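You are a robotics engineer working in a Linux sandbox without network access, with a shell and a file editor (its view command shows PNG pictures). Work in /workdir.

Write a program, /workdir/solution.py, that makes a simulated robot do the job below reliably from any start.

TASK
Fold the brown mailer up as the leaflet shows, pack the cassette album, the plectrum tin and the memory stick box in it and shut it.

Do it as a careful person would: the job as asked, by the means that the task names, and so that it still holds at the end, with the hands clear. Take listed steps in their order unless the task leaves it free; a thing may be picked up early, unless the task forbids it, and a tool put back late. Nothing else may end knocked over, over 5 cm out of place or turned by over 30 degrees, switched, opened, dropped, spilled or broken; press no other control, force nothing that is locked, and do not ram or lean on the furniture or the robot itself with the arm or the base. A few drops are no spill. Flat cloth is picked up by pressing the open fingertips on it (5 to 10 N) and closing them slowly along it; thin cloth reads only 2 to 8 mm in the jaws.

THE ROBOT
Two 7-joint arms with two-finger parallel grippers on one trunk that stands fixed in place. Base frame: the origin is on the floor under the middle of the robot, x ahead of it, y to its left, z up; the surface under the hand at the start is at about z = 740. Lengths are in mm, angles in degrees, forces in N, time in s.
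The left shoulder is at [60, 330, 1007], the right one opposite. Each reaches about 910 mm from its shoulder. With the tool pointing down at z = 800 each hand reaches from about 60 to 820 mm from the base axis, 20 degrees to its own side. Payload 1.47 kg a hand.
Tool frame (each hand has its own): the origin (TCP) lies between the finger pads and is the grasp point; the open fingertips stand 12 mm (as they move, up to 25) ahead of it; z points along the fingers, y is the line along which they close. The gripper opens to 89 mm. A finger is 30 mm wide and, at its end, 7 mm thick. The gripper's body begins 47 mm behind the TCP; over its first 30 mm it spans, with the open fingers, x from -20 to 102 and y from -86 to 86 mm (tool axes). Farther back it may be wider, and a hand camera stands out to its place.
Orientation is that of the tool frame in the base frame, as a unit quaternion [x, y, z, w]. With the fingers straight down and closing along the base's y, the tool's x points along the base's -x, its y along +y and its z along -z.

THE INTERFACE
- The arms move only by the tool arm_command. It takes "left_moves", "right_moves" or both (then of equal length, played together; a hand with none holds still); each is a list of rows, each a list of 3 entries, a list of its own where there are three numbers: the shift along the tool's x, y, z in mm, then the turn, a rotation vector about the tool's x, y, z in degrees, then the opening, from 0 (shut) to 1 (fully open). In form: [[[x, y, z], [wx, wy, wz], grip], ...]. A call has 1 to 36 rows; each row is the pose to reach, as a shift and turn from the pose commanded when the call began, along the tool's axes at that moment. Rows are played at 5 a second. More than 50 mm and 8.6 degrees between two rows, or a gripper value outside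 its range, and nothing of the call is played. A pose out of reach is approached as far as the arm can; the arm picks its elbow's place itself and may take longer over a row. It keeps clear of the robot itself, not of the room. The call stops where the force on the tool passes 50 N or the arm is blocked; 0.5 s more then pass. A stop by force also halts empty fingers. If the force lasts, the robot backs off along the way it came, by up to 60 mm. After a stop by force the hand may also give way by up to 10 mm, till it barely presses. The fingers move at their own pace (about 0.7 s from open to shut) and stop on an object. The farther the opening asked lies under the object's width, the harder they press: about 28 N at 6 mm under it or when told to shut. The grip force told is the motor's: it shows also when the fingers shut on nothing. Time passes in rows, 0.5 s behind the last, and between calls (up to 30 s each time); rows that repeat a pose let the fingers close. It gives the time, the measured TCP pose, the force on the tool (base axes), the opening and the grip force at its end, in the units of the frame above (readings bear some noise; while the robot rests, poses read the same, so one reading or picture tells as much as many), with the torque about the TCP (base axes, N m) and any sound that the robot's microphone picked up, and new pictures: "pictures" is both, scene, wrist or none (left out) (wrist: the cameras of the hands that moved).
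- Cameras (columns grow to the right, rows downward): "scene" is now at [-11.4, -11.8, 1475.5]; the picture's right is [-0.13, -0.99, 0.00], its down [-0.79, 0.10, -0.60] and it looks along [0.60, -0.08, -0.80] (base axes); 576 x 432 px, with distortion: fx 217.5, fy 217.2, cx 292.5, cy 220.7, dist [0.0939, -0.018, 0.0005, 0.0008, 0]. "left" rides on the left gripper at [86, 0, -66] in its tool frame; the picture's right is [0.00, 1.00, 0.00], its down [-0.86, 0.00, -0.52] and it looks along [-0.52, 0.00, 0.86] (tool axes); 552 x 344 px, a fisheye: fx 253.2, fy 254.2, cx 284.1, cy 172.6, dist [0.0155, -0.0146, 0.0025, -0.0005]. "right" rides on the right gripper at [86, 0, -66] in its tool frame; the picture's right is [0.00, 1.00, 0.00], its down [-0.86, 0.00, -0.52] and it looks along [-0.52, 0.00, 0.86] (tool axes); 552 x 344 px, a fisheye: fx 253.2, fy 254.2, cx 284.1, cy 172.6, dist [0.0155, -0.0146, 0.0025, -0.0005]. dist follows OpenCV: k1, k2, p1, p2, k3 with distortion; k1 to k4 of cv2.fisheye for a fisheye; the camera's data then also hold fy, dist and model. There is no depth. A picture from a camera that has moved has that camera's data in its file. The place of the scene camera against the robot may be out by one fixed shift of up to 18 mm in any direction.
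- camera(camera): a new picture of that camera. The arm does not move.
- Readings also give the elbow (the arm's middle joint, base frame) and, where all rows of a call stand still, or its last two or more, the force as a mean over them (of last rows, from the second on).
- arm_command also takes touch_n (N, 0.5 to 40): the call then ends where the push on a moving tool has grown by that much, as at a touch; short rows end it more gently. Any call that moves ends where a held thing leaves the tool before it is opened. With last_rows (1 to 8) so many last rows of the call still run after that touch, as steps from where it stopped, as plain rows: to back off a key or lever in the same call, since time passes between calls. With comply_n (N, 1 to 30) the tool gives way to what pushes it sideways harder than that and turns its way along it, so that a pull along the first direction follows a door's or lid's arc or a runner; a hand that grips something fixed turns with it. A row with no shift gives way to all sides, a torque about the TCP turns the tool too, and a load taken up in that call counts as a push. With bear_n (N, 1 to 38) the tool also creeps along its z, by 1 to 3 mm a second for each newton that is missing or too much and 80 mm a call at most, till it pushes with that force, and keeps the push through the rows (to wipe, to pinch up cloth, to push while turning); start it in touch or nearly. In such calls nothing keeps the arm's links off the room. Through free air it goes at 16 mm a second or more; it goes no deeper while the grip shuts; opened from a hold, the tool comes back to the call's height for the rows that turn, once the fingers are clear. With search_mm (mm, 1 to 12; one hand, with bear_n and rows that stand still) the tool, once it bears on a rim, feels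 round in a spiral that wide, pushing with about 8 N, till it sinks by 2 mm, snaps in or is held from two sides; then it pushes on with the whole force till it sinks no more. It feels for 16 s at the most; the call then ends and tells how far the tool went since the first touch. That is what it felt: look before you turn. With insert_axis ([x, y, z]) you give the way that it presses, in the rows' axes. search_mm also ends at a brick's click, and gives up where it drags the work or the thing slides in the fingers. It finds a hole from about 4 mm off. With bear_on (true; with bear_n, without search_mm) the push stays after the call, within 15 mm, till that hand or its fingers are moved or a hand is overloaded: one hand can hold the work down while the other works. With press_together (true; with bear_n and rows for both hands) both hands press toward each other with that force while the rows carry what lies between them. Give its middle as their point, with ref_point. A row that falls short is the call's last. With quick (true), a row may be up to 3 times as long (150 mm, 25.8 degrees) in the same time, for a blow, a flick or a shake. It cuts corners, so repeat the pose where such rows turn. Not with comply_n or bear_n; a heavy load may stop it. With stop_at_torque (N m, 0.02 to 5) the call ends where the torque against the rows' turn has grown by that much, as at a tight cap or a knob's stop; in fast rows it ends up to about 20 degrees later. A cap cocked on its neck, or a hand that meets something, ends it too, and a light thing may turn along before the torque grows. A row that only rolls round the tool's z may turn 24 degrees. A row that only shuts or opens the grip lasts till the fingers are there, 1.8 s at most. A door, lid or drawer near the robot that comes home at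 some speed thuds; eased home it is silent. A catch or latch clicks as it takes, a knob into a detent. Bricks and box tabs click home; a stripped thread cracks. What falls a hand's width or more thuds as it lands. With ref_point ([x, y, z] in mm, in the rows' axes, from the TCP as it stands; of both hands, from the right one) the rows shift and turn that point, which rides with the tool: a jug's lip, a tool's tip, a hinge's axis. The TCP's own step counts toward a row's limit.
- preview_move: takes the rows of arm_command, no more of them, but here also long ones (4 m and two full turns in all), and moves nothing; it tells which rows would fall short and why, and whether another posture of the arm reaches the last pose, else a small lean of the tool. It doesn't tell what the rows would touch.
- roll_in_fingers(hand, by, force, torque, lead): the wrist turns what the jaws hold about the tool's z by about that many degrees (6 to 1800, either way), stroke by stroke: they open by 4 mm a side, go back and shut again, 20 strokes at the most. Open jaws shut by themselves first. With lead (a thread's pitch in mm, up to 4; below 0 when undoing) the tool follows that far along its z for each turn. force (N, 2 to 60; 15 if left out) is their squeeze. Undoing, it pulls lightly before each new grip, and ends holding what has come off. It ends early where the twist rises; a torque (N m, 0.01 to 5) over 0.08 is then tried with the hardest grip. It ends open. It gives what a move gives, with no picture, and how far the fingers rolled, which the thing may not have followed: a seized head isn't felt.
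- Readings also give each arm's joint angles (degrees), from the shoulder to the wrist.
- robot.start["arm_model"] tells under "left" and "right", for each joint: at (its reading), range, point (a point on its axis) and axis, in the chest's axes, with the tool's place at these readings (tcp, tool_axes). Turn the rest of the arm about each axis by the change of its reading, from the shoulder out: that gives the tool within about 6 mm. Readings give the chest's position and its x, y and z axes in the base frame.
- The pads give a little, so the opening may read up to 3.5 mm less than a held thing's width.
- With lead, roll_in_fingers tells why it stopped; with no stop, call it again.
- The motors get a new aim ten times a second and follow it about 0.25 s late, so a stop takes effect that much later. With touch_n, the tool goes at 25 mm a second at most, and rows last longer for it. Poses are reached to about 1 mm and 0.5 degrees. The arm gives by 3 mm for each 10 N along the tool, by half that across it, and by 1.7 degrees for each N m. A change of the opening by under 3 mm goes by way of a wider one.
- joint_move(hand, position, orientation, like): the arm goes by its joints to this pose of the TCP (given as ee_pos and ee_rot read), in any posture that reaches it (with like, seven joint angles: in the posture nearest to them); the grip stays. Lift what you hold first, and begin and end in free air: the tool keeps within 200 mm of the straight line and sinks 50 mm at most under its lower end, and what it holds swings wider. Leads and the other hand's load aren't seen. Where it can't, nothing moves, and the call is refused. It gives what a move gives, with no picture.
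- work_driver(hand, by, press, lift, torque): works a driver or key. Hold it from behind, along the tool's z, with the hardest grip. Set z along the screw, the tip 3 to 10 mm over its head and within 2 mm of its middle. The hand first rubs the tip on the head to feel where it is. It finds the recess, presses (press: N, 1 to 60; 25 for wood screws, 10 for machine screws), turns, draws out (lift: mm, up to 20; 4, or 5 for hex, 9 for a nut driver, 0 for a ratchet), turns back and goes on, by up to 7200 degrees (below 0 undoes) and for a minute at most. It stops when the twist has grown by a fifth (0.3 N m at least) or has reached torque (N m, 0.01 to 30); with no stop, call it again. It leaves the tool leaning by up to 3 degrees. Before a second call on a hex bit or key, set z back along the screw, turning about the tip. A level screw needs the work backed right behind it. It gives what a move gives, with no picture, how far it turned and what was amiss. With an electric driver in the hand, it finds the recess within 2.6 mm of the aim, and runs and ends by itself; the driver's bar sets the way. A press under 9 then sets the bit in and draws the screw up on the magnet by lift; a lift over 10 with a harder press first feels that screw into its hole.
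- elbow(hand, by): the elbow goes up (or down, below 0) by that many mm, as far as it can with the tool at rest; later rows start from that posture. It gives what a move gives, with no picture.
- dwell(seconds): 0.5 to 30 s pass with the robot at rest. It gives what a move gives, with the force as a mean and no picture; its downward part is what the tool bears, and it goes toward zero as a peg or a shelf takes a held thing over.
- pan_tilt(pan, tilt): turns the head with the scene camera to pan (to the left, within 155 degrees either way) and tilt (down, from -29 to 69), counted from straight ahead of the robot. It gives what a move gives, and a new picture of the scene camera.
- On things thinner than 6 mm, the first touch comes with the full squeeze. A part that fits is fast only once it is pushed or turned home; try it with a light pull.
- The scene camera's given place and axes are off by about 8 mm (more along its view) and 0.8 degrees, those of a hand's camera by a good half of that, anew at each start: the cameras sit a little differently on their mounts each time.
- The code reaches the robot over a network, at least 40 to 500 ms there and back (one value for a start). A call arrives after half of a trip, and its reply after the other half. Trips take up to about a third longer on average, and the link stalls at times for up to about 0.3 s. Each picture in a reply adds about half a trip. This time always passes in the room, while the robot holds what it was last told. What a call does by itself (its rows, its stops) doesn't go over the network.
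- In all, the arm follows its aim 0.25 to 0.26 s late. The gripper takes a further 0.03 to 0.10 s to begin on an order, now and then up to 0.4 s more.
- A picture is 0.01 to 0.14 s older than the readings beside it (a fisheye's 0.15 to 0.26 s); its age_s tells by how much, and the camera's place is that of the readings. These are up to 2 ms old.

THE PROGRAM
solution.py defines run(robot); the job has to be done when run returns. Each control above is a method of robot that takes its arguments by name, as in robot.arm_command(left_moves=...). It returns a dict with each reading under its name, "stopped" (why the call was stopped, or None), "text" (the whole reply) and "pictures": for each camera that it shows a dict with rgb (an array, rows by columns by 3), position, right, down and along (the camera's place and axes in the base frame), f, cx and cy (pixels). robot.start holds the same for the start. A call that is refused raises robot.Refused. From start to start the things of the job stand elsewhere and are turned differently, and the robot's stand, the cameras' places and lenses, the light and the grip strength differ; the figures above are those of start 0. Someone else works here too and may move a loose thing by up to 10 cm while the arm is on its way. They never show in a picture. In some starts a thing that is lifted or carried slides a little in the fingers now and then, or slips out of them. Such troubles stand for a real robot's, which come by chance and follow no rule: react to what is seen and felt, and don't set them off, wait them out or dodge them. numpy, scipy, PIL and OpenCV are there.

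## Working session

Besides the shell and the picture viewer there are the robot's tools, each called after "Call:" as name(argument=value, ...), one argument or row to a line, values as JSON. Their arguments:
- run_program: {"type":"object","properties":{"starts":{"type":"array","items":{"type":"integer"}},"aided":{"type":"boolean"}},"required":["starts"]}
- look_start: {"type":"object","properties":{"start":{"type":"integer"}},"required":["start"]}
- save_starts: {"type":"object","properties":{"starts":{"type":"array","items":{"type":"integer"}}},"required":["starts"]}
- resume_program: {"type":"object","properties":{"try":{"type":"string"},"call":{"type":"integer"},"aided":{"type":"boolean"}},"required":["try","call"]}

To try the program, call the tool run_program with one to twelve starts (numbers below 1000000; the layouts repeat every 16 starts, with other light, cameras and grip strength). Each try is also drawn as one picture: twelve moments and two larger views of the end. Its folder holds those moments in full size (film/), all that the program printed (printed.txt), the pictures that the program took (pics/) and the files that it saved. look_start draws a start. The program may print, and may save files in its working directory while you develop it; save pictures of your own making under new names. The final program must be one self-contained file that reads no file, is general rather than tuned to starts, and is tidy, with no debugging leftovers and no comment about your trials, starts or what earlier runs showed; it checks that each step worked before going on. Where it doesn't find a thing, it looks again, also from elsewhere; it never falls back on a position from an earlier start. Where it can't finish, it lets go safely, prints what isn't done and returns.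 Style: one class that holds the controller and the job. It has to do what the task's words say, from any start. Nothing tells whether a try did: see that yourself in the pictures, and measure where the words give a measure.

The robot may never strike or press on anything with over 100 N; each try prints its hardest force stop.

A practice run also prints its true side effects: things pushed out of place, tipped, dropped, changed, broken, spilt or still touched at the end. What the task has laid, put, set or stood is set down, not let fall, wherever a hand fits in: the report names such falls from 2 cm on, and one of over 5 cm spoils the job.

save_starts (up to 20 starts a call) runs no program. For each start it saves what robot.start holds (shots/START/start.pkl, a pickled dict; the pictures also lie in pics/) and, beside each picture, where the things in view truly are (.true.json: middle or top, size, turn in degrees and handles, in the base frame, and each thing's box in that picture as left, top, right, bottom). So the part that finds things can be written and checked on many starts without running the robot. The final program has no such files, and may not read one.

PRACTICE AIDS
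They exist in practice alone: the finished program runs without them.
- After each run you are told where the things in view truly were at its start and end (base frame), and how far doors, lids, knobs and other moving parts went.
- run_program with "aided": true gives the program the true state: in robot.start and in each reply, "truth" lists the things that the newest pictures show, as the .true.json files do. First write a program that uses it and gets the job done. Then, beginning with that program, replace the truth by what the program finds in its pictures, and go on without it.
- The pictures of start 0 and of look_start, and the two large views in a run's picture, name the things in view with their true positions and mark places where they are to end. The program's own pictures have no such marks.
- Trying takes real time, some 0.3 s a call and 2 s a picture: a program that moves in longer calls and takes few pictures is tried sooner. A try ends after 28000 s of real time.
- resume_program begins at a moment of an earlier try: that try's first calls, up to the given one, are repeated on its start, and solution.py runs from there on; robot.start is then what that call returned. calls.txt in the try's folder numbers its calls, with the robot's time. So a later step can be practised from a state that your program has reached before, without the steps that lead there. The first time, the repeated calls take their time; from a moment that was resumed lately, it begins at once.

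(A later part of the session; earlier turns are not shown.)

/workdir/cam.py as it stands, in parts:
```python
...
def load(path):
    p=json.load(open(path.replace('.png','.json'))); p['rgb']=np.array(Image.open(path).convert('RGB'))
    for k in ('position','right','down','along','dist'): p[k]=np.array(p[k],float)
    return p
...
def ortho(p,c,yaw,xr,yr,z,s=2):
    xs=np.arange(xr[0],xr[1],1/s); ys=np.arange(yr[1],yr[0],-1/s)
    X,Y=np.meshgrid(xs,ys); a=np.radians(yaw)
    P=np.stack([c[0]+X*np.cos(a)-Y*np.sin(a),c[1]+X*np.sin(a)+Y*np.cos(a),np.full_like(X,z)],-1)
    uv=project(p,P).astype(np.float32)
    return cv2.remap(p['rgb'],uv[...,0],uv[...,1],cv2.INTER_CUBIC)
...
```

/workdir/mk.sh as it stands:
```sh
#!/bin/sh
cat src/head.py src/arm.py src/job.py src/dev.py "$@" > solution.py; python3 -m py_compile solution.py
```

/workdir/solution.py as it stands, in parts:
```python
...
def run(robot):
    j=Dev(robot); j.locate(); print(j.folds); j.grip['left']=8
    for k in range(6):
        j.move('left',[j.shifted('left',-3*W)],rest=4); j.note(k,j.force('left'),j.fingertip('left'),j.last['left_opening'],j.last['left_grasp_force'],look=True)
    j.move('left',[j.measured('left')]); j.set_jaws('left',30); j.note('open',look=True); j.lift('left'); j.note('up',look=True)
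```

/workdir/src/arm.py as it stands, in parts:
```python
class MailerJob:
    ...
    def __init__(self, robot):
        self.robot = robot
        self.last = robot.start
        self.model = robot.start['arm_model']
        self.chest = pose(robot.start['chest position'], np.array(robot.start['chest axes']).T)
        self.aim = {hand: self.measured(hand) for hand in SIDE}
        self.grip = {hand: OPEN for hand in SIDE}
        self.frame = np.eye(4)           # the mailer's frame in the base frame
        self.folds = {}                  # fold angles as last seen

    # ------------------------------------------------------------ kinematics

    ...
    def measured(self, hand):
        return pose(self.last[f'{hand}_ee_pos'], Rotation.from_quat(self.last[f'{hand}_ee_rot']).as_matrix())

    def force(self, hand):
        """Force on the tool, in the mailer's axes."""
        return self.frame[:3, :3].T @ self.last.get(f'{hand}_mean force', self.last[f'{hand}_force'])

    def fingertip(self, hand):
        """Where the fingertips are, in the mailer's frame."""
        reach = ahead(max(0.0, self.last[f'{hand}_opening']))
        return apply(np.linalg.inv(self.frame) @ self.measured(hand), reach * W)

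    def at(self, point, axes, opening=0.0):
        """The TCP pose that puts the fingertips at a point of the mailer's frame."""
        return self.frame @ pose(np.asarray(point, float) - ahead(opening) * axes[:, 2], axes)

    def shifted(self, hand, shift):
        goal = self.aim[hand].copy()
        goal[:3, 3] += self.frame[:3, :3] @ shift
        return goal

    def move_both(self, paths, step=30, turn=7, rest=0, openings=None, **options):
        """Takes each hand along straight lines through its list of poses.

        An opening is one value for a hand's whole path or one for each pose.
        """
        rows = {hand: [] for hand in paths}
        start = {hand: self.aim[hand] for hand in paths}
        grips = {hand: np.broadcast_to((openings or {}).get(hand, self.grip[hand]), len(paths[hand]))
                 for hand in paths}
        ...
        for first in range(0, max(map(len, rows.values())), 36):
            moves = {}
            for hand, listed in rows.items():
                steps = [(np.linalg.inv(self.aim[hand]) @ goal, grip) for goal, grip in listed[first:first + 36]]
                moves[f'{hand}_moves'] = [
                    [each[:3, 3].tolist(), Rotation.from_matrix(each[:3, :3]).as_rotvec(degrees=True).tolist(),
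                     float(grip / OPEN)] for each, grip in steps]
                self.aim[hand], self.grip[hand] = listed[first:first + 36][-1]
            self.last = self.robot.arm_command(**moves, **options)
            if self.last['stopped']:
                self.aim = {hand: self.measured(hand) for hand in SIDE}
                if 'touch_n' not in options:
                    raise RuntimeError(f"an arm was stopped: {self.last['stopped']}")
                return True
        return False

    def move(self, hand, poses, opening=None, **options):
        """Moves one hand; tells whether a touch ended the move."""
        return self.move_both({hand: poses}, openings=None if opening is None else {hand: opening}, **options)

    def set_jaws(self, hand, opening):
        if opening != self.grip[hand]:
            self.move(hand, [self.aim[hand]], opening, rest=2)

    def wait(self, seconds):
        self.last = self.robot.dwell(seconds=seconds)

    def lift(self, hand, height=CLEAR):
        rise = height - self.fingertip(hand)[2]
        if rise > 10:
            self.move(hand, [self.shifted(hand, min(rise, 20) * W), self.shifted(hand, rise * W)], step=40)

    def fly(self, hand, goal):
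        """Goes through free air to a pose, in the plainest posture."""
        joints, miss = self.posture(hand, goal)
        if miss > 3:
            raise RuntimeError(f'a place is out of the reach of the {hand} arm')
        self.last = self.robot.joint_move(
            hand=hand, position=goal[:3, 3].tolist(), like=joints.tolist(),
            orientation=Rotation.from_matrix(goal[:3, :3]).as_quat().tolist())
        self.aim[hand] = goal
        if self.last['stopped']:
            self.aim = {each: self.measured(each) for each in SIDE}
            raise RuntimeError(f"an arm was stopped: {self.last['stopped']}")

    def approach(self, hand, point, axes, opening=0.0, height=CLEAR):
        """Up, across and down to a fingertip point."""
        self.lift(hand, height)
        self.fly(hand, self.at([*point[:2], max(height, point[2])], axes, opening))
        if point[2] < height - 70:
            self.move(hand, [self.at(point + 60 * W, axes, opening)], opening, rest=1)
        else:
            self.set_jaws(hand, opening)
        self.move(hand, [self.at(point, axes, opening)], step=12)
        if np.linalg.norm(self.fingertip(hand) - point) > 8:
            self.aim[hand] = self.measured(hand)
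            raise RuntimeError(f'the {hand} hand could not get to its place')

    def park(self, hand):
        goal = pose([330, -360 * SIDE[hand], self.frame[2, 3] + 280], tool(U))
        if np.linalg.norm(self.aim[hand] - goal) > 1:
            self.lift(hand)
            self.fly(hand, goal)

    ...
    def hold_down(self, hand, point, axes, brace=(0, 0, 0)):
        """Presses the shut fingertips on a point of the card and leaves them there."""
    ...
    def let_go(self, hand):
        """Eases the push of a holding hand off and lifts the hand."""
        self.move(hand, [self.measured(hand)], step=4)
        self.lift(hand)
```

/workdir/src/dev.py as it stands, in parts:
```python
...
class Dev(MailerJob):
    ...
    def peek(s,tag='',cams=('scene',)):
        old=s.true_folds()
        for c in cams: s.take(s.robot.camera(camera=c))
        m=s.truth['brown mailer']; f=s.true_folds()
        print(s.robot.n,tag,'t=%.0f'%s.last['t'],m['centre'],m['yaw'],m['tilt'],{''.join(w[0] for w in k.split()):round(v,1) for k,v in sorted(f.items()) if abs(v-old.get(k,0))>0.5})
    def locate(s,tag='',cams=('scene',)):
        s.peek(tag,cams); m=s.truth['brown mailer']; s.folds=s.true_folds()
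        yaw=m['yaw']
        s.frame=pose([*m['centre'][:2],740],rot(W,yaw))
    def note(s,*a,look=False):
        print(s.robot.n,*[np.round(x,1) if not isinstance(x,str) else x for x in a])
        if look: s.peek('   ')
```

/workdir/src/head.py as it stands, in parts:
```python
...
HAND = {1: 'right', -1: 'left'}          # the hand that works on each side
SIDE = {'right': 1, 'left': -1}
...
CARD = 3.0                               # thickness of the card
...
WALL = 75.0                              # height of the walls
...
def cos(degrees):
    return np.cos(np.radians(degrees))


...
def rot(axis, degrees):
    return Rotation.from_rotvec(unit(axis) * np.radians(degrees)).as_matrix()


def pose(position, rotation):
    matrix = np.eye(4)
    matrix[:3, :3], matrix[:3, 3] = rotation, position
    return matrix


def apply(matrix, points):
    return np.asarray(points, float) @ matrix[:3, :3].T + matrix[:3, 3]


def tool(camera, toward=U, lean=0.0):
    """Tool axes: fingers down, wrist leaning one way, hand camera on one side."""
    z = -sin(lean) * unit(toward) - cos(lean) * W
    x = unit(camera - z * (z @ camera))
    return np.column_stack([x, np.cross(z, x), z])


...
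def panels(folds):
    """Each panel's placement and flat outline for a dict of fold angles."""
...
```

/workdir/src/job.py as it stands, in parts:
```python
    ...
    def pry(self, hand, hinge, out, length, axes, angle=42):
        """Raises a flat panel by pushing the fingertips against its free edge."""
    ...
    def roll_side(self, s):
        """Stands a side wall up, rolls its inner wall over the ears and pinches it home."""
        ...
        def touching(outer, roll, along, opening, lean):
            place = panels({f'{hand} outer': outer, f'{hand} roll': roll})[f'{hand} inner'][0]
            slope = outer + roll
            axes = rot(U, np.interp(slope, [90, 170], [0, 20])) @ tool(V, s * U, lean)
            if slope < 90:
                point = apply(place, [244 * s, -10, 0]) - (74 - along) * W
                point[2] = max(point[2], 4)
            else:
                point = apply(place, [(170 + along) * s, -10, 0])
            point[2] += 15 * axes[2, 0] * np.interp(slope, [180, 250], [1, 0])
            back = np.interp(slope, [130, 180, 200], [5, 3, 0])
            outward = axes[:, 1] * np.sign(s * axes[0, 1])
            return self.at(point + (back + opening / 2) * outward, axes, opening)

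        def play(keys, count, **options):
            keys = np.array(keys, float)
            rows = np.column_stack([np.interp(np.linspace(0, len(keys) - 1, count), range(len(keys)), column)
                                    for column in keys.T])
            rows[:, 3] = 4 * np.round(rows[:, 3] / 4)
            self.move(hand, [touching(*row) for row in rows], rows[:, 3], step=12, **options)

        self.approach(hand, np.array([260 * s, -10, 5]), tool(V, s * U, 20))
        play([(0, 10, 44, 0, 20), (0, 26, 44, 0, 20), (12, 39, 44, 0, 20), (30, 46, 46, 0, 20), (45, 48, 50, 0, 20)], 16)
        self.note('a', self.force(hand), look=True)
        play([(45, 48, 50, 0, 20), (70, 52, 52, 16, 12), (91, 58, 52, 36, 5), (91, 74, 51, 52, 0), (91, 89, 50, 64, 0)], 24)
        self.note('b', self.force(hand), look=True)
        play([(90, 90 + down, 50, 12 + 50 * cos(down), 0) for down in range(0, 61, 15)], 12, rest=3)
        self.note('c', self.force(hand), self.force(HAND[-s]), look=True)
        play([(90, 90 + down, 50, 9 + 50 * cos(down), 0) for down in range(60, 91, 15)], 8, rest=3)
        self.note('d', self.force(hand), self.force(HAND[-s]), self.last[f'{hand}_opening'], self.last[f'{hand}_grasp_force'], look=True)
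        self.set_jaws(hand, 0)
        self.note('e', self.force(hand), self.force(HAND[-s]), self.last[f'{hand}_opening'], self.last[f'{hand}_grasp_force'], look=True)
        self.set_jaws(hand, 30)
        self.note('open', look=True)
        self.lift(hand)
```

```bash
cd /workdir; cat cam.py; ls v; python3 - <<'E'
import json,glob
t=json.load(open(glob.glob('shots/1/pics/*scene.true.json')[0]))
t=t if isinstance(t,list) else t.get('things',t)
for x in t:
    if 'inner' in x['name'] or 'top' in x['name'] or x['name']=='brown mailer': print(x)
E
```

```text
import numpy as np, json, cv2
from PIL import Image
def load(path):
    p=json.load(open(path.replace('.png','.json'))); p['rgb']=np.array(Image.open(path).convert('RGB'))
    for k in ('position','right','down','along','dist'): p[k]=np.array(p[k],float)
    return p
def project(p,P):
    d=np.asarray(P,float)-p['position']
    x,y,z=d@p['right'],d@p['down'],d@p['along']
    k=p['dist']
    if p['model']=='fisheye':
        r=np.hypot(x,y)+1e-9; t=np.arctan2(r,z); t2=t*t
        s=t*(1+t2*(k[0]+t2*(k[1]+t2*(k[2]+t2*k[3]))))/r
        u,v=x*s,y*s
    else:
        x,y=x/z,y/z; r2=x*x+y*y; s=1+r2*(k[0]+r2*(k[1]+r2*k[4]))
        u=x*s+2*k[2]*x*y+k[3]*(r2+2*x*x); v=y*s+k[2]*(r2+2*y*y)+2*k[3]*x*y
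    return np.stack([p['f']*u+p['cx'],p['fy']*v+p['cy']],-1)
def ortho(p,c,yaw,xr,yr,z,s=2):
    xs=np.arange(xr[0],xr[1],1/s); ys=np.arange(yr[1],yr[0],-1/s)
    X,Y=np.meshgrid(xs,ys); a=np.radians(yaw)
    P=np.stack([c[0]+X*np.cos(a)-Y*np.sin(a),c[1]+X*np.sin(a)+Y*np.cos(a),np.full_like(X,z)],-1)
    uv=project(p,P).astype(np.float32)
    return cv2.remap(p['rgb'],uv[...,0],uv[...,1],cv2.INTER_CUBIC)
def grid(im,xr,yr,s,step=20):
    im=im.copy(); o=im.copy()
    for x in range(int(np.ceil(xr[0]/step))*step,xr[1],step):
        u=int((x-xr[0])*s); cv2.line(o,(u,0),(u,im.shape[0]),(0,255,255),1); cv2.putText(im,str(x),(u+2,12),0,0.35,(255,255,0))
    for y in range(int(np.ceil(yr[0]/step))*step,yr[1],step):
        v=int((yr[1]-y)*s); cv2.line(o,(0,v),(im.shape[1],v),(0,255,255),1); cv2.putText(im,str(y),(2,v-2),0,0.35,(255,255,0))
    return cv2.addWeighted(im,0.8,o,0.2,0)
a.png
b.png
{'name': 'brown mailer', 'centre': [440.0, -29.0, 741.0], 'size': [176.0, 113.0, 3.0], 'yaw': -99.0, 'tilt': 0, 'foot_top_z': [740.0, 743.0], 'box': [253, 225, 307, 255]}
{'name': 'brown mailer right inner wall', 'centre': [408.0, -234.0, 741.0], 'handles': [[404.0, -263.0, 741.0]], 'moves': 'turns', 'axis': [-0.99, 0.15, 0.0], 'pivot': [414.0, -198.0, 741.0], 'now': 0.0, 'shut_open': [90.0, 0.0], 'box': [331, 226, 357, 254]}
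{'name': 'brown mailer right wall top', 'centre': [414.0, -194.0, 741.0], 'moves': 'turns', 'axis': [-0.99, 0.15, 0.0], 'pivot': [415.0, -191.0, 741.0], 'now': 0.0, 'shut_open': [90.0, 0.0], 'box': [329, 226, 333, 254]}
{'name': 'brown mailer left wall top', 'centre': [466.0, 135.0, 741.0], 'moves': 'turns', 'axis': [0.99, -0.15, 0.0], 'pivot': [465.0, 132.0, 741.0], 'now': 0.0, 'shut_open': [90.0, 0.0], 'box': [228, 225, 235, 253]}
```

```bash
cd /workdir; python3 - <<'E'
import glob,json,numpy as np
from cam import *
# close, downward views of the flat blank among earlier runs
best=[]
for f in glob.glob('runs/00[2-6]*/pics/*_left.json')+glob.glob('runs/00[2-6]*/pics/*_right.json'):
    p=json.load(open(f)); best.append((round(p['position'][2]),f,np.round(p['position']).tolist(),np.round(p['along'],2).tolist()))
for b in sorted(best)[:24]: print(b)
E
```

```text
(856, 'runs/002_start0/pics/011_left.json', [671.0, 60.0, 856.0], [0.95, -0.0, -0.32])
(856, 'runs/002_start0/pics/013_left.json', [671.0, 139.0, 856.0], [0.95, -0.0, -0.32])
(856, 'runs/002_start0/pics/016_left.json', [671.0, -21.0, 856.0], [0.95, 0.0, -0.32])
(900, 'runs/004_start0/pics/022_right.json', [745.0, -131.0, 900.0], [0.99, 0.09, -0.06])
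(920, 'runs/004_start0/pics/037_right.json', [580.0, -100.0, 920.0], [-0.0, -0.0, -1.0])
(920, 'runs/004_start0/pics/040_right.json', [400.0, 20.0, 920.0], [-0.0, -0.0, -1.0])
(921, 'runs/004_start0/pics/030_right.json', [400.0, -151.0, 921.0], [-0.0, 0.0, -1.0])
(921, 'runs/004_start0/pics/033_right.json', [500.0, -211.0, 921.0], [-0.0, 0.0, -1.0])
(921, 'runs/004_start0/pics/044_right.json', [639.0, 20.0, 921.0], [0.0, -0.0, -1.0])
(926, 'runs/002_start0/pics/004_left.json', [671.0, 60.0, 926.0], [0.95, 0.0, -0.33])
(940, 'runs/003_start0/pics/011_left.json', [399.0, 20.0, 940.0], [0.0, -0.0, -1.0])
(940, 'runs/003_start0/pics/017_left.json', [400.0, -110.0, 940.0], [0.0, -0.0, -1.0])
(955, 'runs/002_start0/pics/009_left.json', [671.0, -1.0, 955.0], [0.95, 0.0, -0.32])
(956, 'runs/002_start0/pics/006_left.json', [671.0, 130.0, 956.0], [0.95, 0.0, -0.33])
(960, 'runs/004_start0/pics/003_left.json', [770.0, 70.0, 960.0], [0.96, -0.26, -0.06])
(960, 'runs/004_start0/pics/007_left.json', [770.0, -0.0, 960.0], [0.96, -0.26, -0.06])
(960, 'runs/004_start0/pics/019_right.json', [750.0, -131.0, 960.0], [0.99, 0.09, -0.06])
(961, 'runs/004_start0/pics/015_right.json', [749.0, -200.0, 961.0], [0.99, 0.08, -0.07])
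(974, 'runs/002_start0/pics/002_left.json', [592.0, 60.0, 974.0], [0.88, 0.0, -0.48])
(999, 'runs/005_start1/pics/006_left.json', [390.0, 200.0, 999.0], [-0.0, -1.0, 0.01])
(999, 'runs/005_start1/pics/008_left.json', [390.0, 200.0, 999.0], [-0.0, -1.0, 0.01])
(1000, 'runs/005_start1/pics/012_left.json', [389.0, 200.0, 1000.0], [-0.0, -1.0, 0.0])
(1000, 'runs/005_start1/pics/014_left.json', [389.0, 200.0, 1000.0], [-0.0, -1.0, 0.0])
(1000, 'runs/005_start1/pics/016_left.json', [389.0, 200.0, 1000.0], [-0.0, -1.0, 0.01])
```

```bash
cd /workdir; python3 - <<'E'
from cam import *
a=ortho(load('runs/004_start0/pics/040_right.png'),(457,-91),-57,(-260,-40),(-80,80),743,3)
b=ortho(load('runs/004_start0/pics/033_right.png'),(457,-91),-57,(40,260),(-80,80),743,3)
im=np.hstack([a,b]).astype(float); im=np.clip((im-20)*1.6,0,255).astype(np.uint8)
Image.fromarray(im).save('v/a.png')
E
```

```text
(no output)
```

View /workdir/v/a.png

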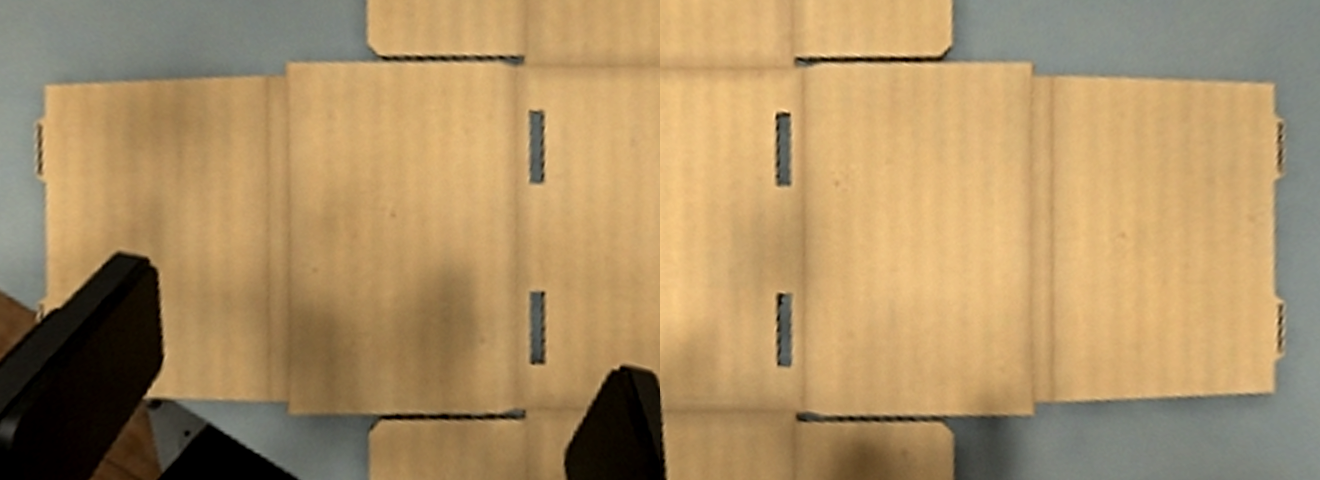

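```bash
cd /workdir; cat > x2.py <<'E'
def run(robot):
    j=Dev(robot); j.locate(); j.grip['left']=8
    def rep(t): j.note(t,j.force('left'),j.fingertip('left'),j.last['left_opening'],j.last['left_grasp_force'],look=True)
    j.move('left',[j.shifted('left',-9*W)],step=3,rest=4); rep('a')
    for k in range(4):
        j.load('left',(16+6*k)*W,j.force('left')); rep(k)
    j.set_jaws('left',0); rep('shut')
    j.set_jaws('left',12); rep('12')
    j.set_jaws('left',16); rep('16')
    j.set_jaws('left',30); rep('30'); j.peek('',('left',))
    j.let_go('left'); j.note('up',look=True)
E
./mk.sh x2.py
```

```text
(no output)
```

Call:
resume_program(
  try="043_start1",
  call=215,
  aided=true,
)

```text
start 1: the program ran to its end; ended at 517 s after 25 calls; force stops 0; side effects: order box right back ear is still touched; picture: runs/045_start1/film.png
truly, at the start (base frame, mm): brown mailer middle [440.0, -29.0, 741.0], turned -99.0 degrees; cassette album middle [639.0, 195.0, 774.0], turned -32.0 degrees; brown mailer inside top [444.0, -30.0, 743.0], turned -99.0 degrees; plectrum tin middle [521.0, -358.0, 748.0], turned 122.0 degrees; memory stick box middle [392.0, -361.0, 748.0], turned 141.0 degrees; brown mailer right inner wall middle [408.0, -234.0, 741.0], turned to 0.0 degrees (shut 90.0, open 0.0); brown mailer right wall top middle [414.0, -194.0, 741.0], turned to 0.0 degrees (shut 90.0, open 0.0); brown mailer right outer wall middle [421.0, -154.0, 741.0], turned to -0.0 degrees (shut 90.0, open 0.0); brown mailer right back ear middle [515.0, -153.0, 741.0], turned to 0.0 degrees (shut 90.0, open 0.0); brown mailer left front ear middle [365.0, 94.0, 741.0], turned to -0.0 degrees (shut 90.0, open 0.0); brown mailer right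 front ear middle [332.0, -124.0, 741.0], turned to -0.0 degrees (shut 90.0, open 0.0); brown mailer left outer wall middle [459.0, 95.0, 741.0], turned to -0.0 degrees (shut 90.0, open 0.0); brown mailer front wall middle [347.0, -15.0, 741.0], turned to -0.0 degrees (shut 90.0, open 0.0); brown mailer left wall top middle [466.0, 135.0, 741.0], turned to 0.0 degrees (shut 90.0, open 0.0); green-dot piano key middle [370.0, -441.0, 748.0], turned -88.0 degrees; brown mailer right lid wing middle [608.0, -162.0, 741.0], turned to 0.0 degrees (shut 90.0, open 0.0)
truly, at the end (base frame, mm): brown mailer middle [441.0, -31.0, 741.0], turned -97.0 degrees; cassette album middle [639.0, 195.0, 774.0], turned -32.0 degrees; brown mailer inside top [445.0, -31.0, 743.0], turned -97.0 degrees; plectrum tin middle [521.0, -358.0, 748.0], turned 122.0 degrees; memory stick box middle [392.0, -361.0, 748.0], turned 141.0 degrees; brown mailer right back ear middle [461.0, -117.0, 777.0], turned to 92.9 degrees (shut 90.0, open 0.0); brown mailer right lid wing middle [538.0, -121.0, 849.0], turned to 90.1 degrees (shut 90.0, open 0.0); brown mailer right front ear middle [397.0, -112.0, 779.0], turned to 85.1 degrees (shut 90.0, open 0.0); brown mailer right outer wall middle [425.0, -155.0, 742.0], turned to 0.4 degrees (shut 90.0, open 0.0); brown mailer back wall middle [497.0, -38.0, 779.0], turned to 91.0 degrees (shut 90.0, open 0.0); brown mailer right wall top middle [420.0, -196.0, 742.0], turned to 1.0 degrees (shut 90.0, open 0.0); brown mailer lid middle [551.0, -45.0, 821.0], turned to -86.0 degrees (shut 90.0, open 0.0); brown mailer front wall middle [383.0, -23.0, 779.0], turned to 85.6 degrees (shut 90.0, open 0.0); brown mailer right inner wall middle [415.0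, -236.0, 743.0], turned to 0.1 degrees (shut 90.0, open 0.0); brown mailer left wall top middle [452.0, 54.0, 817.0], turned to 82.4 degrees (shut 90.0, open 0.0); brown mailer left lid wing middle [557.0, 29.0, 849.0], turned to 96.4 degrees (shut 90.0, open 0.0)
truly, parts that move: brown mailer right inner wall turns from 90 (shut) to 0 (open) degrees: 0 at the start, 0 to 0.1 on the way, 0.1 at the end; brown mailer right wall top turns from 90 (shut) to 0 (open) degrees: 0 at the start, 0 to 1 on the way, 1 at the end; brown mailer right outer wall turns from 90 (shut) to 0 (open) degrees: -0 at the start, -0 to 0.5 on the way, 0.4 at the end; brown mailer right back ear turns from 90 (shut) to 0 (open) degrees: 0 at the start, 0 to 92.9 on the way, 92.9 at the end; brown mailer left front ear turns from 90 (shut) to 0 (open) degrees: -0 at the start, -0 to 90 on the way, 89.5 at the end; brown mailer right front ear turns from 90 (shut) to 0 (open) degrees: -0 at the start, -0 to 85.2 on the way, 85.1 at the end; brown mailer left outer wall turns from 90 (shut) to 0 (open) degrees: -0 at the start, -0 to 90.4 on the way, 89.7 at the end; brown mailer front wall turns from 90 (shut) to 0 (open) degrees: -0 at the start, -0 to 85.6 on the way, 85.6 at the end
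1  t=490 [442.0, -31.0, 741.0] -97.0 0 {'liwx': 122.7, 'lwtx': 55.1}
2 a [ 0.3 -0.5  5.7] [-85.1  -5.8  19.9] 9.7 3.9
3     t=492 [442.0, -31.0, 741.0] -97.0 0 {'liwx': 119.7, 'lr': 179.6, 'lwtx': 59.9}
5 0 [ 0.9 -1.3 15.4] [-85.   -6.   19.2] 9.6 3.5
6     t=496 [442.0, -31.0, 741.0] -97.0 0 {'liwx': 118.1, 'lwtx': 61.6}
7 1 [-1.6  1.4 22.3] [-85.1  -5.8  18.3] 9.6 3.5
8     t=498 [442.0, -31.0, 741.0] -98.0 0 {'liwx': 112.0, 'lwtx': 68.0}
9 2 [-0.2  0.4 27.3] [-85.1  -5.8  18. ] 9.6 3.6
10     t=500 [442.0, -31.0, 741.0] -98.0 0 {'liwx': 110.8, 'lwtx': 69.2}
12 3 [ 0.4 -0.4 32.7] [-85.1  -6.1  17.7] 9.8 4.0
13     t=504 [442.0, -31.0, 741.0] -98.0 0 {'liwx': 109.5, 'lwtx': 70.5}
14 shut [-0.7 -0.2 33.2] [-85.2  -6.2  17.1] 9.0 27.8
15     t=506 [442.0, -31.0, 741.0] -98.0 0 {'liwx': 103.2, 'lwtx': 77.1}
16 12 [ 0.  -2.   3.2] [-85.7  -7.2  17.6] 12.3 0.1
17     t=508 [441.0, -31.0, 741.0] -97.0 0 {'lr': 179.3, 'lwtx': 76.5}
18 16 [ 0.  -1.9  3.6] [-85.8  -7.1  17.5] 16.5 0.0
19     t=510 [441.0, -31.0, 741.0] -97.0 0 {}
20 30 [0.2 1.  1.2] [-86.1  -7.4  18.2] 30.3 0.0
21     t=512 [441.0, -31.0, 741.0] -97.0 0 {'liwx': 104.5, 'lwtx': 74.8}
22  t=512 [441.0, -31.0, 741.0] -97.0 0 {}
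  ! 23 heard: click, click
24 up
25     t=517 [441.0, -31.0, 741.0] -97.0 0 {'lr': 187.0, 'lwtx': 82.4, 'lw': 96.4, 'l': -86.0}
```

```bash
cd /workdir; cat > x2.py <<'E'
def run(robot):
    j=Dev(robot); j.locate(); j.grip['left']=64; s=-1; hand='left'
    def rep(t): j.note(t,j.force('left'),j.fingertip('left'),j.last['left_opening'],j.last['left_grasp_force'],look=True)
    def touching(outer, roll, along, opening, lean):
        place = panels({f'{hand} outer': outer, f'{hand} roll': roll})[f'{hand} inner'][0]
        slope = outer + roll
        axes = rot(U, 20) @ tool(V, s * U, lean)
        point = apply(place, [(170 + along) * s, -10, 0])
        point[2] += 15 * axes[2, 0] * np.interp(slope, [180, 250], [1, 0])
        back = np.interp(slope, [130, 180, 200], [5, 3, 0])
        outward = axes[:, 1] * np.sign(s * axes[0, 1])
        return j.at(point + (back + opening / 2) * outward, axes, opening)
    for down in (15,30,45,55,63,70,76,82,88):
        o=10+50*cos(down)
        j.move(hand,[touching(90,90+down,50,o,0)],o,step=5,rest=4); rep(down)
    j.set_jaws(hand,0); rep('shut')
    j.move(hand,[j.shifted(hand,-10*W)],step=2,rest=4); rep('down')
    j.wait(4); rep('wait')
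    j.set_jaws(hand,16); rep('16')
E
./mk.sh x2.py
```

```text
(no output)
```

Call:
resume_program(
  try="043_start1",
  call=211,
  aided=true,
)

```text
start 1: the program crashed; ended at 494 s after 10 calls; force stops 0; side effects: order box right back ear is still touched; order box left side is still touched; order box left inner is still touched; picture: runs/046_start1/film.png
truly, at the start (base frame, mm): brown mailer middle [440.0, -29.0, 741.0], turned -99.0 degrees; cassette album middle [639.0, 195.0, 774.0], turned -32.0 degrees; brown mailer inside top [444.0, -30.0, 743.0], turned -99.0 degrees; plectrum tin middle [521.0, -358.0, 748.0], turned 122.0 degrees; memory stick box middle [392.0, -361.0, 748.0], turned 141.0 degrees; brown mailer right inner wall middle [408.0, -234.0, 741.0], turned to 0.0 degrees (shut 90.0, open 0.0); brown mailer right wall top middle [414.0, -194.0, 741.0], turned to 0.0 degrees (shut 90.0, open 0.0); brown mailer right outer wall middle [421.0, -154.0, 741.0], turned to -0.0 degrees (shut 90.0, open 0.0); brown mailer right back ear middle [515.0, -153.0, 741.0], turned to 0.0 degrees (shut 90.0, open 0.0); brown mailer left front ear middle [365.0, 94.0, 741.0], turned to -0.0 degrees (shut 90.0, open 0.0); brown mailer right front ear middle [332.0, -124.0, 741.0], turned to -0.0 degrees (shut 90.0, open 0.0); brown mailer left outer wall middle [459.0, 95.0, 741.0], turned to -0.0 degrees (shut 90.0, open 0.0); brown mailer front wall middle [347.0, -15.0, 741.0], turned to -0.0 degrees (shut 90.0, open 0.0); brown mailer left wall top middle [466.0, 135.0, 741.0], turned to 0.0 degrees (shut 90.0, open 0.0); green-dot piano key middle [370.0, -441.0, 748.0], turned -88.0 degrees; brown mailer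 right lid wing middle [608.0, -162.0, 741.0], turned to 0.0 degrees (shut 90.0, open 0.0)
truly, at the end (base frame, mm): brown mailer middle [441.0, -32.0, 741.0], turned -97.0 degrees; cassette album middle [639.0, 195.0, 774.0], turned -32.0 degrees; brown mailer inside top [445.0, -32.0, 743.0], turned -97.0 degrees; plectrum tin middle [521.0, -358.0, 748.0], turned 122.0 degrees; memory stick box middle [392.0, -361.0, 748.0], turned 141.0 degrees; brown mailer left inner wall middle [450.0, 36.0, 791.0], turned to 139.9 degrees (shut 90.0, open 0.0); brown mailer left front ear middle [418.0, 57.0, 780.0], turned to 89.9 degrees (shut 90.0, open 0.0); brown mailer left outer wall middle [452.0, 56.0, 779.0], turned to 90.3 degrees (shut 90.0, open 0.0); brown mailer left wall top middle [452.0, 55.0, 820.0], turned to 10.5 degrees (shut 90.0, open 0.0); brown mailer left back ear middle [482.0, 49.0, 777.0], turned to 89.9 degrees (shut 90.0, open 0.0); brown mailer right back ear middle [462.0, -118.0, 777.0], turned to 93.4 degrees (shut 90.0, open 0.0); brown mailer right lid wing middle [538.0, -121.0, 849.0], turned to 90.1 degrees (shut 90.0, open 0.0); brown mailer right front ear middle [397.0, -114.0, 780.0], turned to 85.2 degrees (shut 90.0, open 0.0); brown mailer front wall middle [382.0, -25.0, 779.0], turned to 85.4 degrees (shut 90.0, open 0.0); brown mailer right outer wall middle [426.0, -157.0, 742.0], turned to 0.5 degrees (shut 90.0, open 0.0); brown mailer back wall middle [497.0, -39.0, 779.0], turned to 91.1 degrees (shut 90.0, open 0.0)
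truly, parts that move: brown mailer right inner wall turns from 90 (shut) to 0 (open) degrees: 0 at the start, 0 to 0.1 on the way, 0.1 at the end; brown mailer right wall top turns from 90 (shut) to 0 (open) degrees: 0 at the start, 0 to 1.5 on the way, 1 at the end; brown mailer right outer wall turns from 90 (shut) to 0 (open) degrees: -0 at the start, -0.1 to 2.1 on the way, 0.5 at the end; brown mailer right back ear turns from 90 (shut) to 0 (open) degrees: 0 at the start, 0 to 93.6 on the way, 93.4 at the end; brown mailer left front ear turns from 90 (shut) to 0 (open) degrees: -0 at the start, -0 to 90 on the way, 89.9 at the end; brown mailer right front ear turns from 90 (shut) to 0 (open) degrees: -0 at the start, -0 to 85.2 on the way, 85.2 at the end; brown mailer left outer wall turns from 90 (shut) to 0 (open) degrees: -0 at the start, -0 to 90.3 on the way, 90.3 at the end; brown mailer front wall turns from 90 (shut) to 0 (open) degrees: -0 at the start, -0 to 92.4 on the way, 85.4 at the end
1  t=482 [442.0, -32.0, 741.0] -97.0 0 {}
2 15 [ 0.1 -0.2  1.6] [-64.   -9.8  73.9] 58.5 0.8
3     t=485 [442.0, -32.0, 741.0] -97.0 0 {'b': 91.6, 'lfe': 89.9, 'liwx': 94.7, 'lo': 90.3, 'lr': 106.4, 'lwtx': 11.7}
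4 30 [-0.1  0.   1.3] [-64.6  -9.3  61. ] 53.0 0.3
5     t=488 [442.0, -32.0, 741.0] -97.0 0 {'liwx': 108.8, 'lr': 119.6, 'lwtx': 10.8}
6 45 [-0.6  0.3  1.7] [-67.2  -9.   48.7] 45.4 0.9
7     t=490 [442.0, -32.0, 741.0] -97.0 0 {'liwx': 123.2, 'lr': 133.4, 'lwtx': 10.2}
8 55 [-0.8  0.9  1.8] [-70.1  -9.4  40.4] 39.1 0.7
9     t=492 [442.0, -32.0, 741.0] -97.0 0 {'liwx': 133.9, 'lr': 143.3, 'lwtx': 9.4}
Traceback (most recent call last):
  File "solution.py", line 544, in run
    j.move(hand,[touching(90,90+down,50,o,0)],o,step=5,rest=4); rep(down)
    ~~~~~~^^^^^^^^^^^^^^^^^^^^^^^^^^^^^^^^^^^^^^^^^^^^^^^^^^^^
  File "solution.py", line 236, in move
    return self.move_both({hand: poses}, openings=None if opening is None else {hand: opening}, **options)
           ~~~~~~~~~~~~~~^^^^^^^^^^^^^^^^^^^^^^^^^^^^^^^^^^^^^^^^^^^^^^^^^^^^^^^^^^^^^^^^^^^^^^^^^^^^^^^^^
  File "solution.py", line 230, in move_both
    raise RuntimeError(f"an arm was stopped: {self.last['stopped']}")
RuntimeError: an arm was stopped: stopped in row 4 (left hand): the held thing left the tool; the commanded pose is now the measured one
```

```bash
cd /workdir; cat > x2.py <<'E'
def run(robot):
    j=Dev(robot); j.locate(); j.grip['left']=8
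    def rep(t): j.note(t,j.force('left'),j.fingertip('left'),j.last['left_opening'],j.last['left_grasp_force'],look=True)
    j.move('left',[j.shifted('left',-9*W)],step=3,rest=4); rep('a')
    j.load('left',33*W,j.force('left')); rep('33')
    j.set_jaws('left',14); rep('14'); print([k for k in j.last]); print(j.last['text'][:900])
    j.move('left',[j.aim['left']],rest=4); rep('still')
    j.move('left',[j.shifted('left',0.5*W)],rest=4); rep('nudge')
    j.load('left',33*W,j.force('left')); rep('33')
    j.wait(3); rep('wait')
    j.load('left',42*W,j.force('left')); rep('42')
    j.let_go('left'); j.note('up',look=True)
E
./mk.sh x2.py
```

```text
(no output)
```

Call:
resume_program(
  try="043_start1",
  call=215,
  aided=true,
)

```text
start 1: the program ran to its end; ended at 521 s after 23 calls; force stops 0; side effects: order box right side is still touched; order box left side is still touched; order box left inner is still touched; picture: runs/047_start1/film.png
truly, at the start (base frame, mm): brown mailer middle [440.0, -29.0, 741.0], turned -99.0 degrees; cassette album middle [639.0, 195.0, 774.0], turned -32.0 degrees; brown mailer inside top [444.0, -30.0, 743.0], turned -99.0 degrees; plectrum tin middle [521.0, -358.0, 748.0], turned 122.0 degrees; memory stick box middle [392.0, -361.0, 748.0], turned 141.0 degrees; brown mailer right inner wall middle [408.0, -234.0, 741.0], turned to 0.0 degrees (shut 90.0, open 0.0); brown mailer right wall top middle [414.0, -194.0, 741.0], turned to 0.0 degrees (shut 90.0, open 0.0); brown mailer right outer wall middle [421.0, -154.0, 741.0], turned to -0.0 degrees (shut 90.0, open 0.0); brown mailer right back ear middle [515.0, -153.0, 741.0], turned to 0.0 degrees (shut 90.0, open 0.0); brown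 mailer left front ear middle [365.0, 94.0, 741.0], turned to -0.0 degrees (shut 90.0, open 0.0); brown mailer right front ear middle [332.0, -124.0, 741.0], turned to -0.0 degrees (shut 90.0, open 0.0); brown mailer left outer wall middle [459.0, 95.0, 741.0], turned to -0.0 degrees (shut 90.0, open 0.0); brown mailer front wall middle [347.0, -15.0, 741.0], turned to -0.0 degrees (shut 90.0, open 0.0); brown mailer left wall top middle [466.0, 135.0, 741.0], turned to 0.0 degrees (shut 90.0, open 0.0); green-dot piano key middle [370.0, -441.0, 748.0], turned -88.0 degrees; brown mailer right lid wing middle [608.0, -162.0, 741.0], turned to 0.0 degrees (shut 90.0, open 0.0)
truly, at the end (base frame, mm): brown mailer middle [445.0, 1.0, 857.0], turned -101.0 degrees; cassette album middle [639.0, 195.0, 774.0], turned -32.0 degrees; plectrum tin middle [521.0, -358.0, 748.0], turned 122.0 degrees; memory stick box middle [392.0, -361.0, 748.0], turned 141.0 degrees; brown mailer left wall top middle [462.0, 48.0, 962.0], turned to 41.1 degrees (shut 90.0, open 0.0); brown mailer right back ear middle [462.0, -97.0, 852.0], turned to 83.9 degrees (shut 90.0, open 0.0); brown mailer right outer wall middle [424.0, -113.0, 808.0], turned to 1.5 degrees (shut 90.0, open 0.0); brown mailer left inner wall middle [458.0, 46.0, 927.0], turned to 116.7 degrees (shut 90.0, open 0.0); brown mailer left outer wall middle [461.0, 66.0, 927.0], turned to 89.2 degrees (shut 90.0, open 0.0); brown mailer right wall top middle [417.0, -150.0, 792.0], turned to 0.4 degrees (shut 90.0, open 0.0); brown mailer right front ear middle [398.0, -88.0, 860.0], turned to 84.6 degrees (shut 90.0, open 0.0); brown mailer right inner wall middle [410.0, -187.0, 778.0], turned to 0.6 degrees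 (shut 90.0, open 0.0); brown mailer front wall middle [387.0, -6.0, 896.0], turned to 85.6 degrees (shut 90.0, open 0.0); brown mailer right lid wing middle [540.0, -128.0, 916.0], turned to 90.1 degrees (shut 90.0, open 0.0); brown mailer back wall middle [501.0, -22.0, 886.0], turned to 90.6 degrees (shut 90.0, open 0.0); brown mailer left lid wing middle [565.0, 8.0, 976.0], turned to 96.2 degrees (shut 90.0, open 0.0)
truly, parts that move: brown mailer right inner wall turns from 90 (shut) to 0 (open) degrees: 0 at the start, 0 to 0.6 on the way, 0.6 at the end; brown mailer right wall top turns from 90 (shut) to 0 (open) degrees: 0 at the start, 0 to 1 on the way, 0.4 at the end; brown mailer right outer wall turns from 90 (shut) to 0 (open) degrees: -0 at the start, -0 to 1.5 on the way, 1.5 at the end; brown mailer right back ear turns from 90 (shut) to 0 (open) degrees: 0 at the start, 0 to 92.7 on the way, 83.9 at the end; brown mailer left front ear turns from 90 (shut) to 0 (open) degrees: -0 at the start, -0 to 90 on the way, 89.4 at the end; brown mailer right front ear turns from 90 (shut) to 0 (open) degrees: -0 at the start, -0 to 85.2 on the way, 84.6 at the end; brown mailer left outer wall turns from 90 (shut) to 0 (open) degrees: -0 at the start, -0 to 90.4 on the way, 89.2 at the end; brown mailer front wall turns from 90 (shut) to 0 (open) degrees: -0 at the start, -0 to 85.6 on the way, 85.6 at the end
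1  t=490 [442.0, -31.0, 741.0] -97.0 0 {'liwx': 122.7, 'lwtx': 55.1}
2 a [ 0.3 -0.5  5.7] [-85.1  -5.8  19.9] 9.7 3.9
3     t=492 [442.0, -31.0, 741.0] -97.0 0 {'liwx': 119.7, 'lr': 179.6, 'lwtx': 59.9}
5 33 [ 0.5 -1.8 33.4] [-85.   -6.4  17.7] 9.6 3.9
6     t=497 [442.0, -31.0, 741.0] -98.0 0 {'liwx': 109.7, 'lwtx': 70.3}
7 14 [0.2 0.9 1.1] [-85.4  -8.5  17.9] 13.9 0.1
8     t=500 [442.0, -31.0, 741.0] -97.0 0 {'liwx': 111.2, 'lr': 177.8, 'lwtx': 66.6}
['stopped', 'text', 't', 'left_ee_pos', 'left_ee_rot', 'left_force', 'left_mean force', 'left_wrist_torque', 'left_opening', 'left_grasp_force', 'left_joint angles', 'left_elbow', 'right_ee_pos', 'right_ee_rot', 'right_force', 'right_mean force', 'right_wrist_torque', 'right_opening', 'right_grasp_force', 'right_joint angles', 'right_elbow', "left joints allow a turn about the tool's z of", 'chest position', 'chest axes', 'head pan, tilt', 'truth', 'pictures']
t: 499.7
left_ee_pos: [436.1, 56.0, 781.7]
left_ee_rot: [0.985, -0.063, 0.16, 0.014]
left_force: [1.3, 0.5, 1.3]
left_mean force: [0.84, -0.31, 1.15]
left_wrist_torque: [-0.06, 0.06, 0.01]
left_opening: 13.9
left_grasp_force: 0.1
left_joint angles: [23.8, 13.7, 10.1, 140.2, -46.9, 13.7, 70.5]
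left_elbow: [164.5, 272.3, 1277.8]
right_ee_pos: [457.9, -128.0, 834.2]
right_ee_rot: [-0.644, 0.74, 0.125, 0.149]
right_force: [-1.0, -1.4, 9.0]
right_mean force: [-0.21, -0.26, 9.8]
right_wrist_torque: [0.1, 0.0, 0.0]
right_opening: 0.0
right_grasp_force: 21.7
right_joint angles: [21.1, 3.4, 0.9, 140.7, 40.6, 30.1, 85.5]
right_elbow: [124.6, -306.0, 1297.6]
left joints allow a turn about the tool's z of: [260.0, -190.0]
chest position: [0.1, 0.1, 1007.0]
chest axes: [[1.0, 0.0, 0.0002], [0.0, 1.0, 0.0], [-0.0002, 0.0, 1.0]]
head pan, tilt: [-7.1, 53.7]
9 still [-0.4  0.4  1.2] [-85.2  -8.6  18. ] 13.9 0.5
10     t=502 [441.0, -31.0, 741.0] -97.0 0 {}
11 nudge [-1.1 -1.8 28.8] [-84.1  -7.2  17.7] 13.9 0.1
12     t=504 [441.0, -31.0, 741.0] -97.0 0 {'liwx': 107.4, 'lwtx': 69.8}
13 33 [-0.3 -1.7 34.7] [-84.   -7.2  17.5] 13.9 0.2
14     t=506 [441.0, -31.0, 741.0] -97.0 0 {}
15 wait [-0.1 -1.5 34.8] [-84.1  -7.3  17.5] 13.9 0.1
16     t=510 [442.0, -31.0, 741.0] -97.0 0 {}
19 42 [ 1.7  2.  41. ] [-84.   -7.   17.5] 13.9 0.1
20     t=516 [441.0, -31.0, 741.0] -97.0 0 {}
22 up
23     t=520 [445.0, 1.0, 857.0] -101.0 24 {'liwx': 116.7, 'lr': 157.8, 'lwtx': 41.1, 'rbe': 83.9, 'riwx': 0.6, 'ro': 1.5, 'rwtx': 0.4}
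```

```bash
cd /workdir; python3 - <<'E'
s=open('src/arm.py').read()
s=s.replace("""        self.folds = {}                  # fold angles as last seen
""","""        self.folds = {}                  # fold angles as last seen
        self.clicks = 0                  # clicks heard so far
""")
s=s.replace("""            self.last = self.robot.arm_command(**moves, **options)
            if self.last['stopped']:
                self.aim = {hand: self.measured(hand) for hand in SIDE}
                if 'touch_n' not in options:
                    raise RuntimeError(f"an arm was stopped: {self.last['stopped']}")
                return True
""","""            if self.call(self.robot.arm_command, **moves, **options):
                if 'touch_n' in options or 'held thing left' in self.last['stopped']:
                    return True
                raise RuntimeError(f"an arm was stopped: {self.last['stopped']}")
""")
s=s.replace("""    def move_both(""","""    def call(self, control, **arguments):
        \"\"\"Uses a control of the robot; tells whether it was stopped.\"\"\"
        try:
            self.last = control(**arguments)
        except self.robot.Refused as refusal:
            raise RuntimeError(f'a move was refused: {refusal}') from None
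        self.clicks += sum(line.count('click') for line in self.last['text'].splitlines() if line.startswith('heard'))
        if self.last['stopped']:
            self.aim = {hand: self.measured(hand) for hand in SIDE}
        return bool(self.last['stopped'])

    def move_both(""")
s=s.replace("self.last = self.robot.dwell(seconds=seconds)","self.call(self.robot.dwell, seconds=seconds)")
old=s[s.index("        self.last = self.robot.joint_move("):s.index("    def approach(")]
s=s.replace(old,"""        if self.call(self.robot.joint_move, hand=hand, position=goal[:3, 3].tolist(), like=joints.tolist(),
                     orientation=Rotation.from_matrix(goal[:3, :3]).as_quat().tolist()):
            raise RuntimeError(f"an arm was stopped: {self.last['stopped']}")
        self.aim[hand] = goal

""")
s=s.replace('"""Moves one hand; tells whether a touch ended the move."""','"""Moves one hand; tells whether a touch or a slip ended the move."""')
open('src/arm.py','w').write(s)

s=open('src/job.py').read()
s=s[:s.index("        play([(90, 90 + down, 50, 12 + 50")]
s=s.replace("self.move(hand, [touching(*row) for row in rows], rows[:, 3], step=12, **options)","return self.move(hand, [touching(*row) for row in rows], rows[:, 3], step=12, **options)")
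s+='''        for first in (0, 60, 75):
            keys = [(90, 90 + down, 50, 12 - down / 30 + 50 * cos(down), 0) for down in range(first, 91, 15)]
            if not play(keys, 3 * len(keys), rest=3):
                break
        self.note('d', self.force(hand), self.force(HAND[-s]), self.last[f'{hand}_opening'], self.last[f'{hand}_grasp_force'], look=True)
        self.seat_tabs(hand)

    def seat_tabs(self, hand):
        """With a rolled wall between the jaws, presses its top with the palm until both tabs click."""
        heard = self.clicks
        self.move(hand, [self.shifted(hand, -9 * W)], step=3, rest=4)
        for _ in range(4):
            self.load(hand, 32 * W, self.force(hand))
            self.note('load', self.force(hand), self.fingertip(hand), look=True)
            self.set_jaws(hand, 0)
            self.note('shut', self.force(hand), self.last[f'{hand}_opening'], look=True)
            self.set_jaws(hand, 16)
            self.move(hand, [self.shifted(hand, -W)], rest=8)
            self.note('again', self.force(hand), self.fingertip(hand), self.clicks, look=True)
            self.move(hand, [self.measured(hand), pose(self.measured(hand)[:3, 3] + 2 * W, self.aim[hand][:3, :3])], step=5)
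            if self.clicks >= heard + 2:
                break
            self.move(hand, [self.aim[hand]], 8, rest=5)
        self.set_jaws(hand, 44)
        self.note('open', look=True)
        self.lift(hand)

    def hold_wall(self, s):
        self.hold_down(HAND[s], [85 * s, -10, WALL + CARD], tool(s * U, s * U, 25))
'''
open('src/job.py','w').write(s)
E
cat > x2.py <<'E'
def run(robot):
    j=Dev(robot); j.locate(); j.grip['left']=8
    j.seat_tabs('left'); j.let_go('right'); j.locate('left done')
    j.hold_wall(-1); j.pry('right', np.array([166.7, 0, 0]), U, 77.3, tool(U), 55); j.locate('pried')
    j.roll_side(1); j.let_go('left'); j.park('left'); j.park('right'); j.locate('done'); print(j.folds)
E
./mk.sh x2.py
```

```text
(no output)
```

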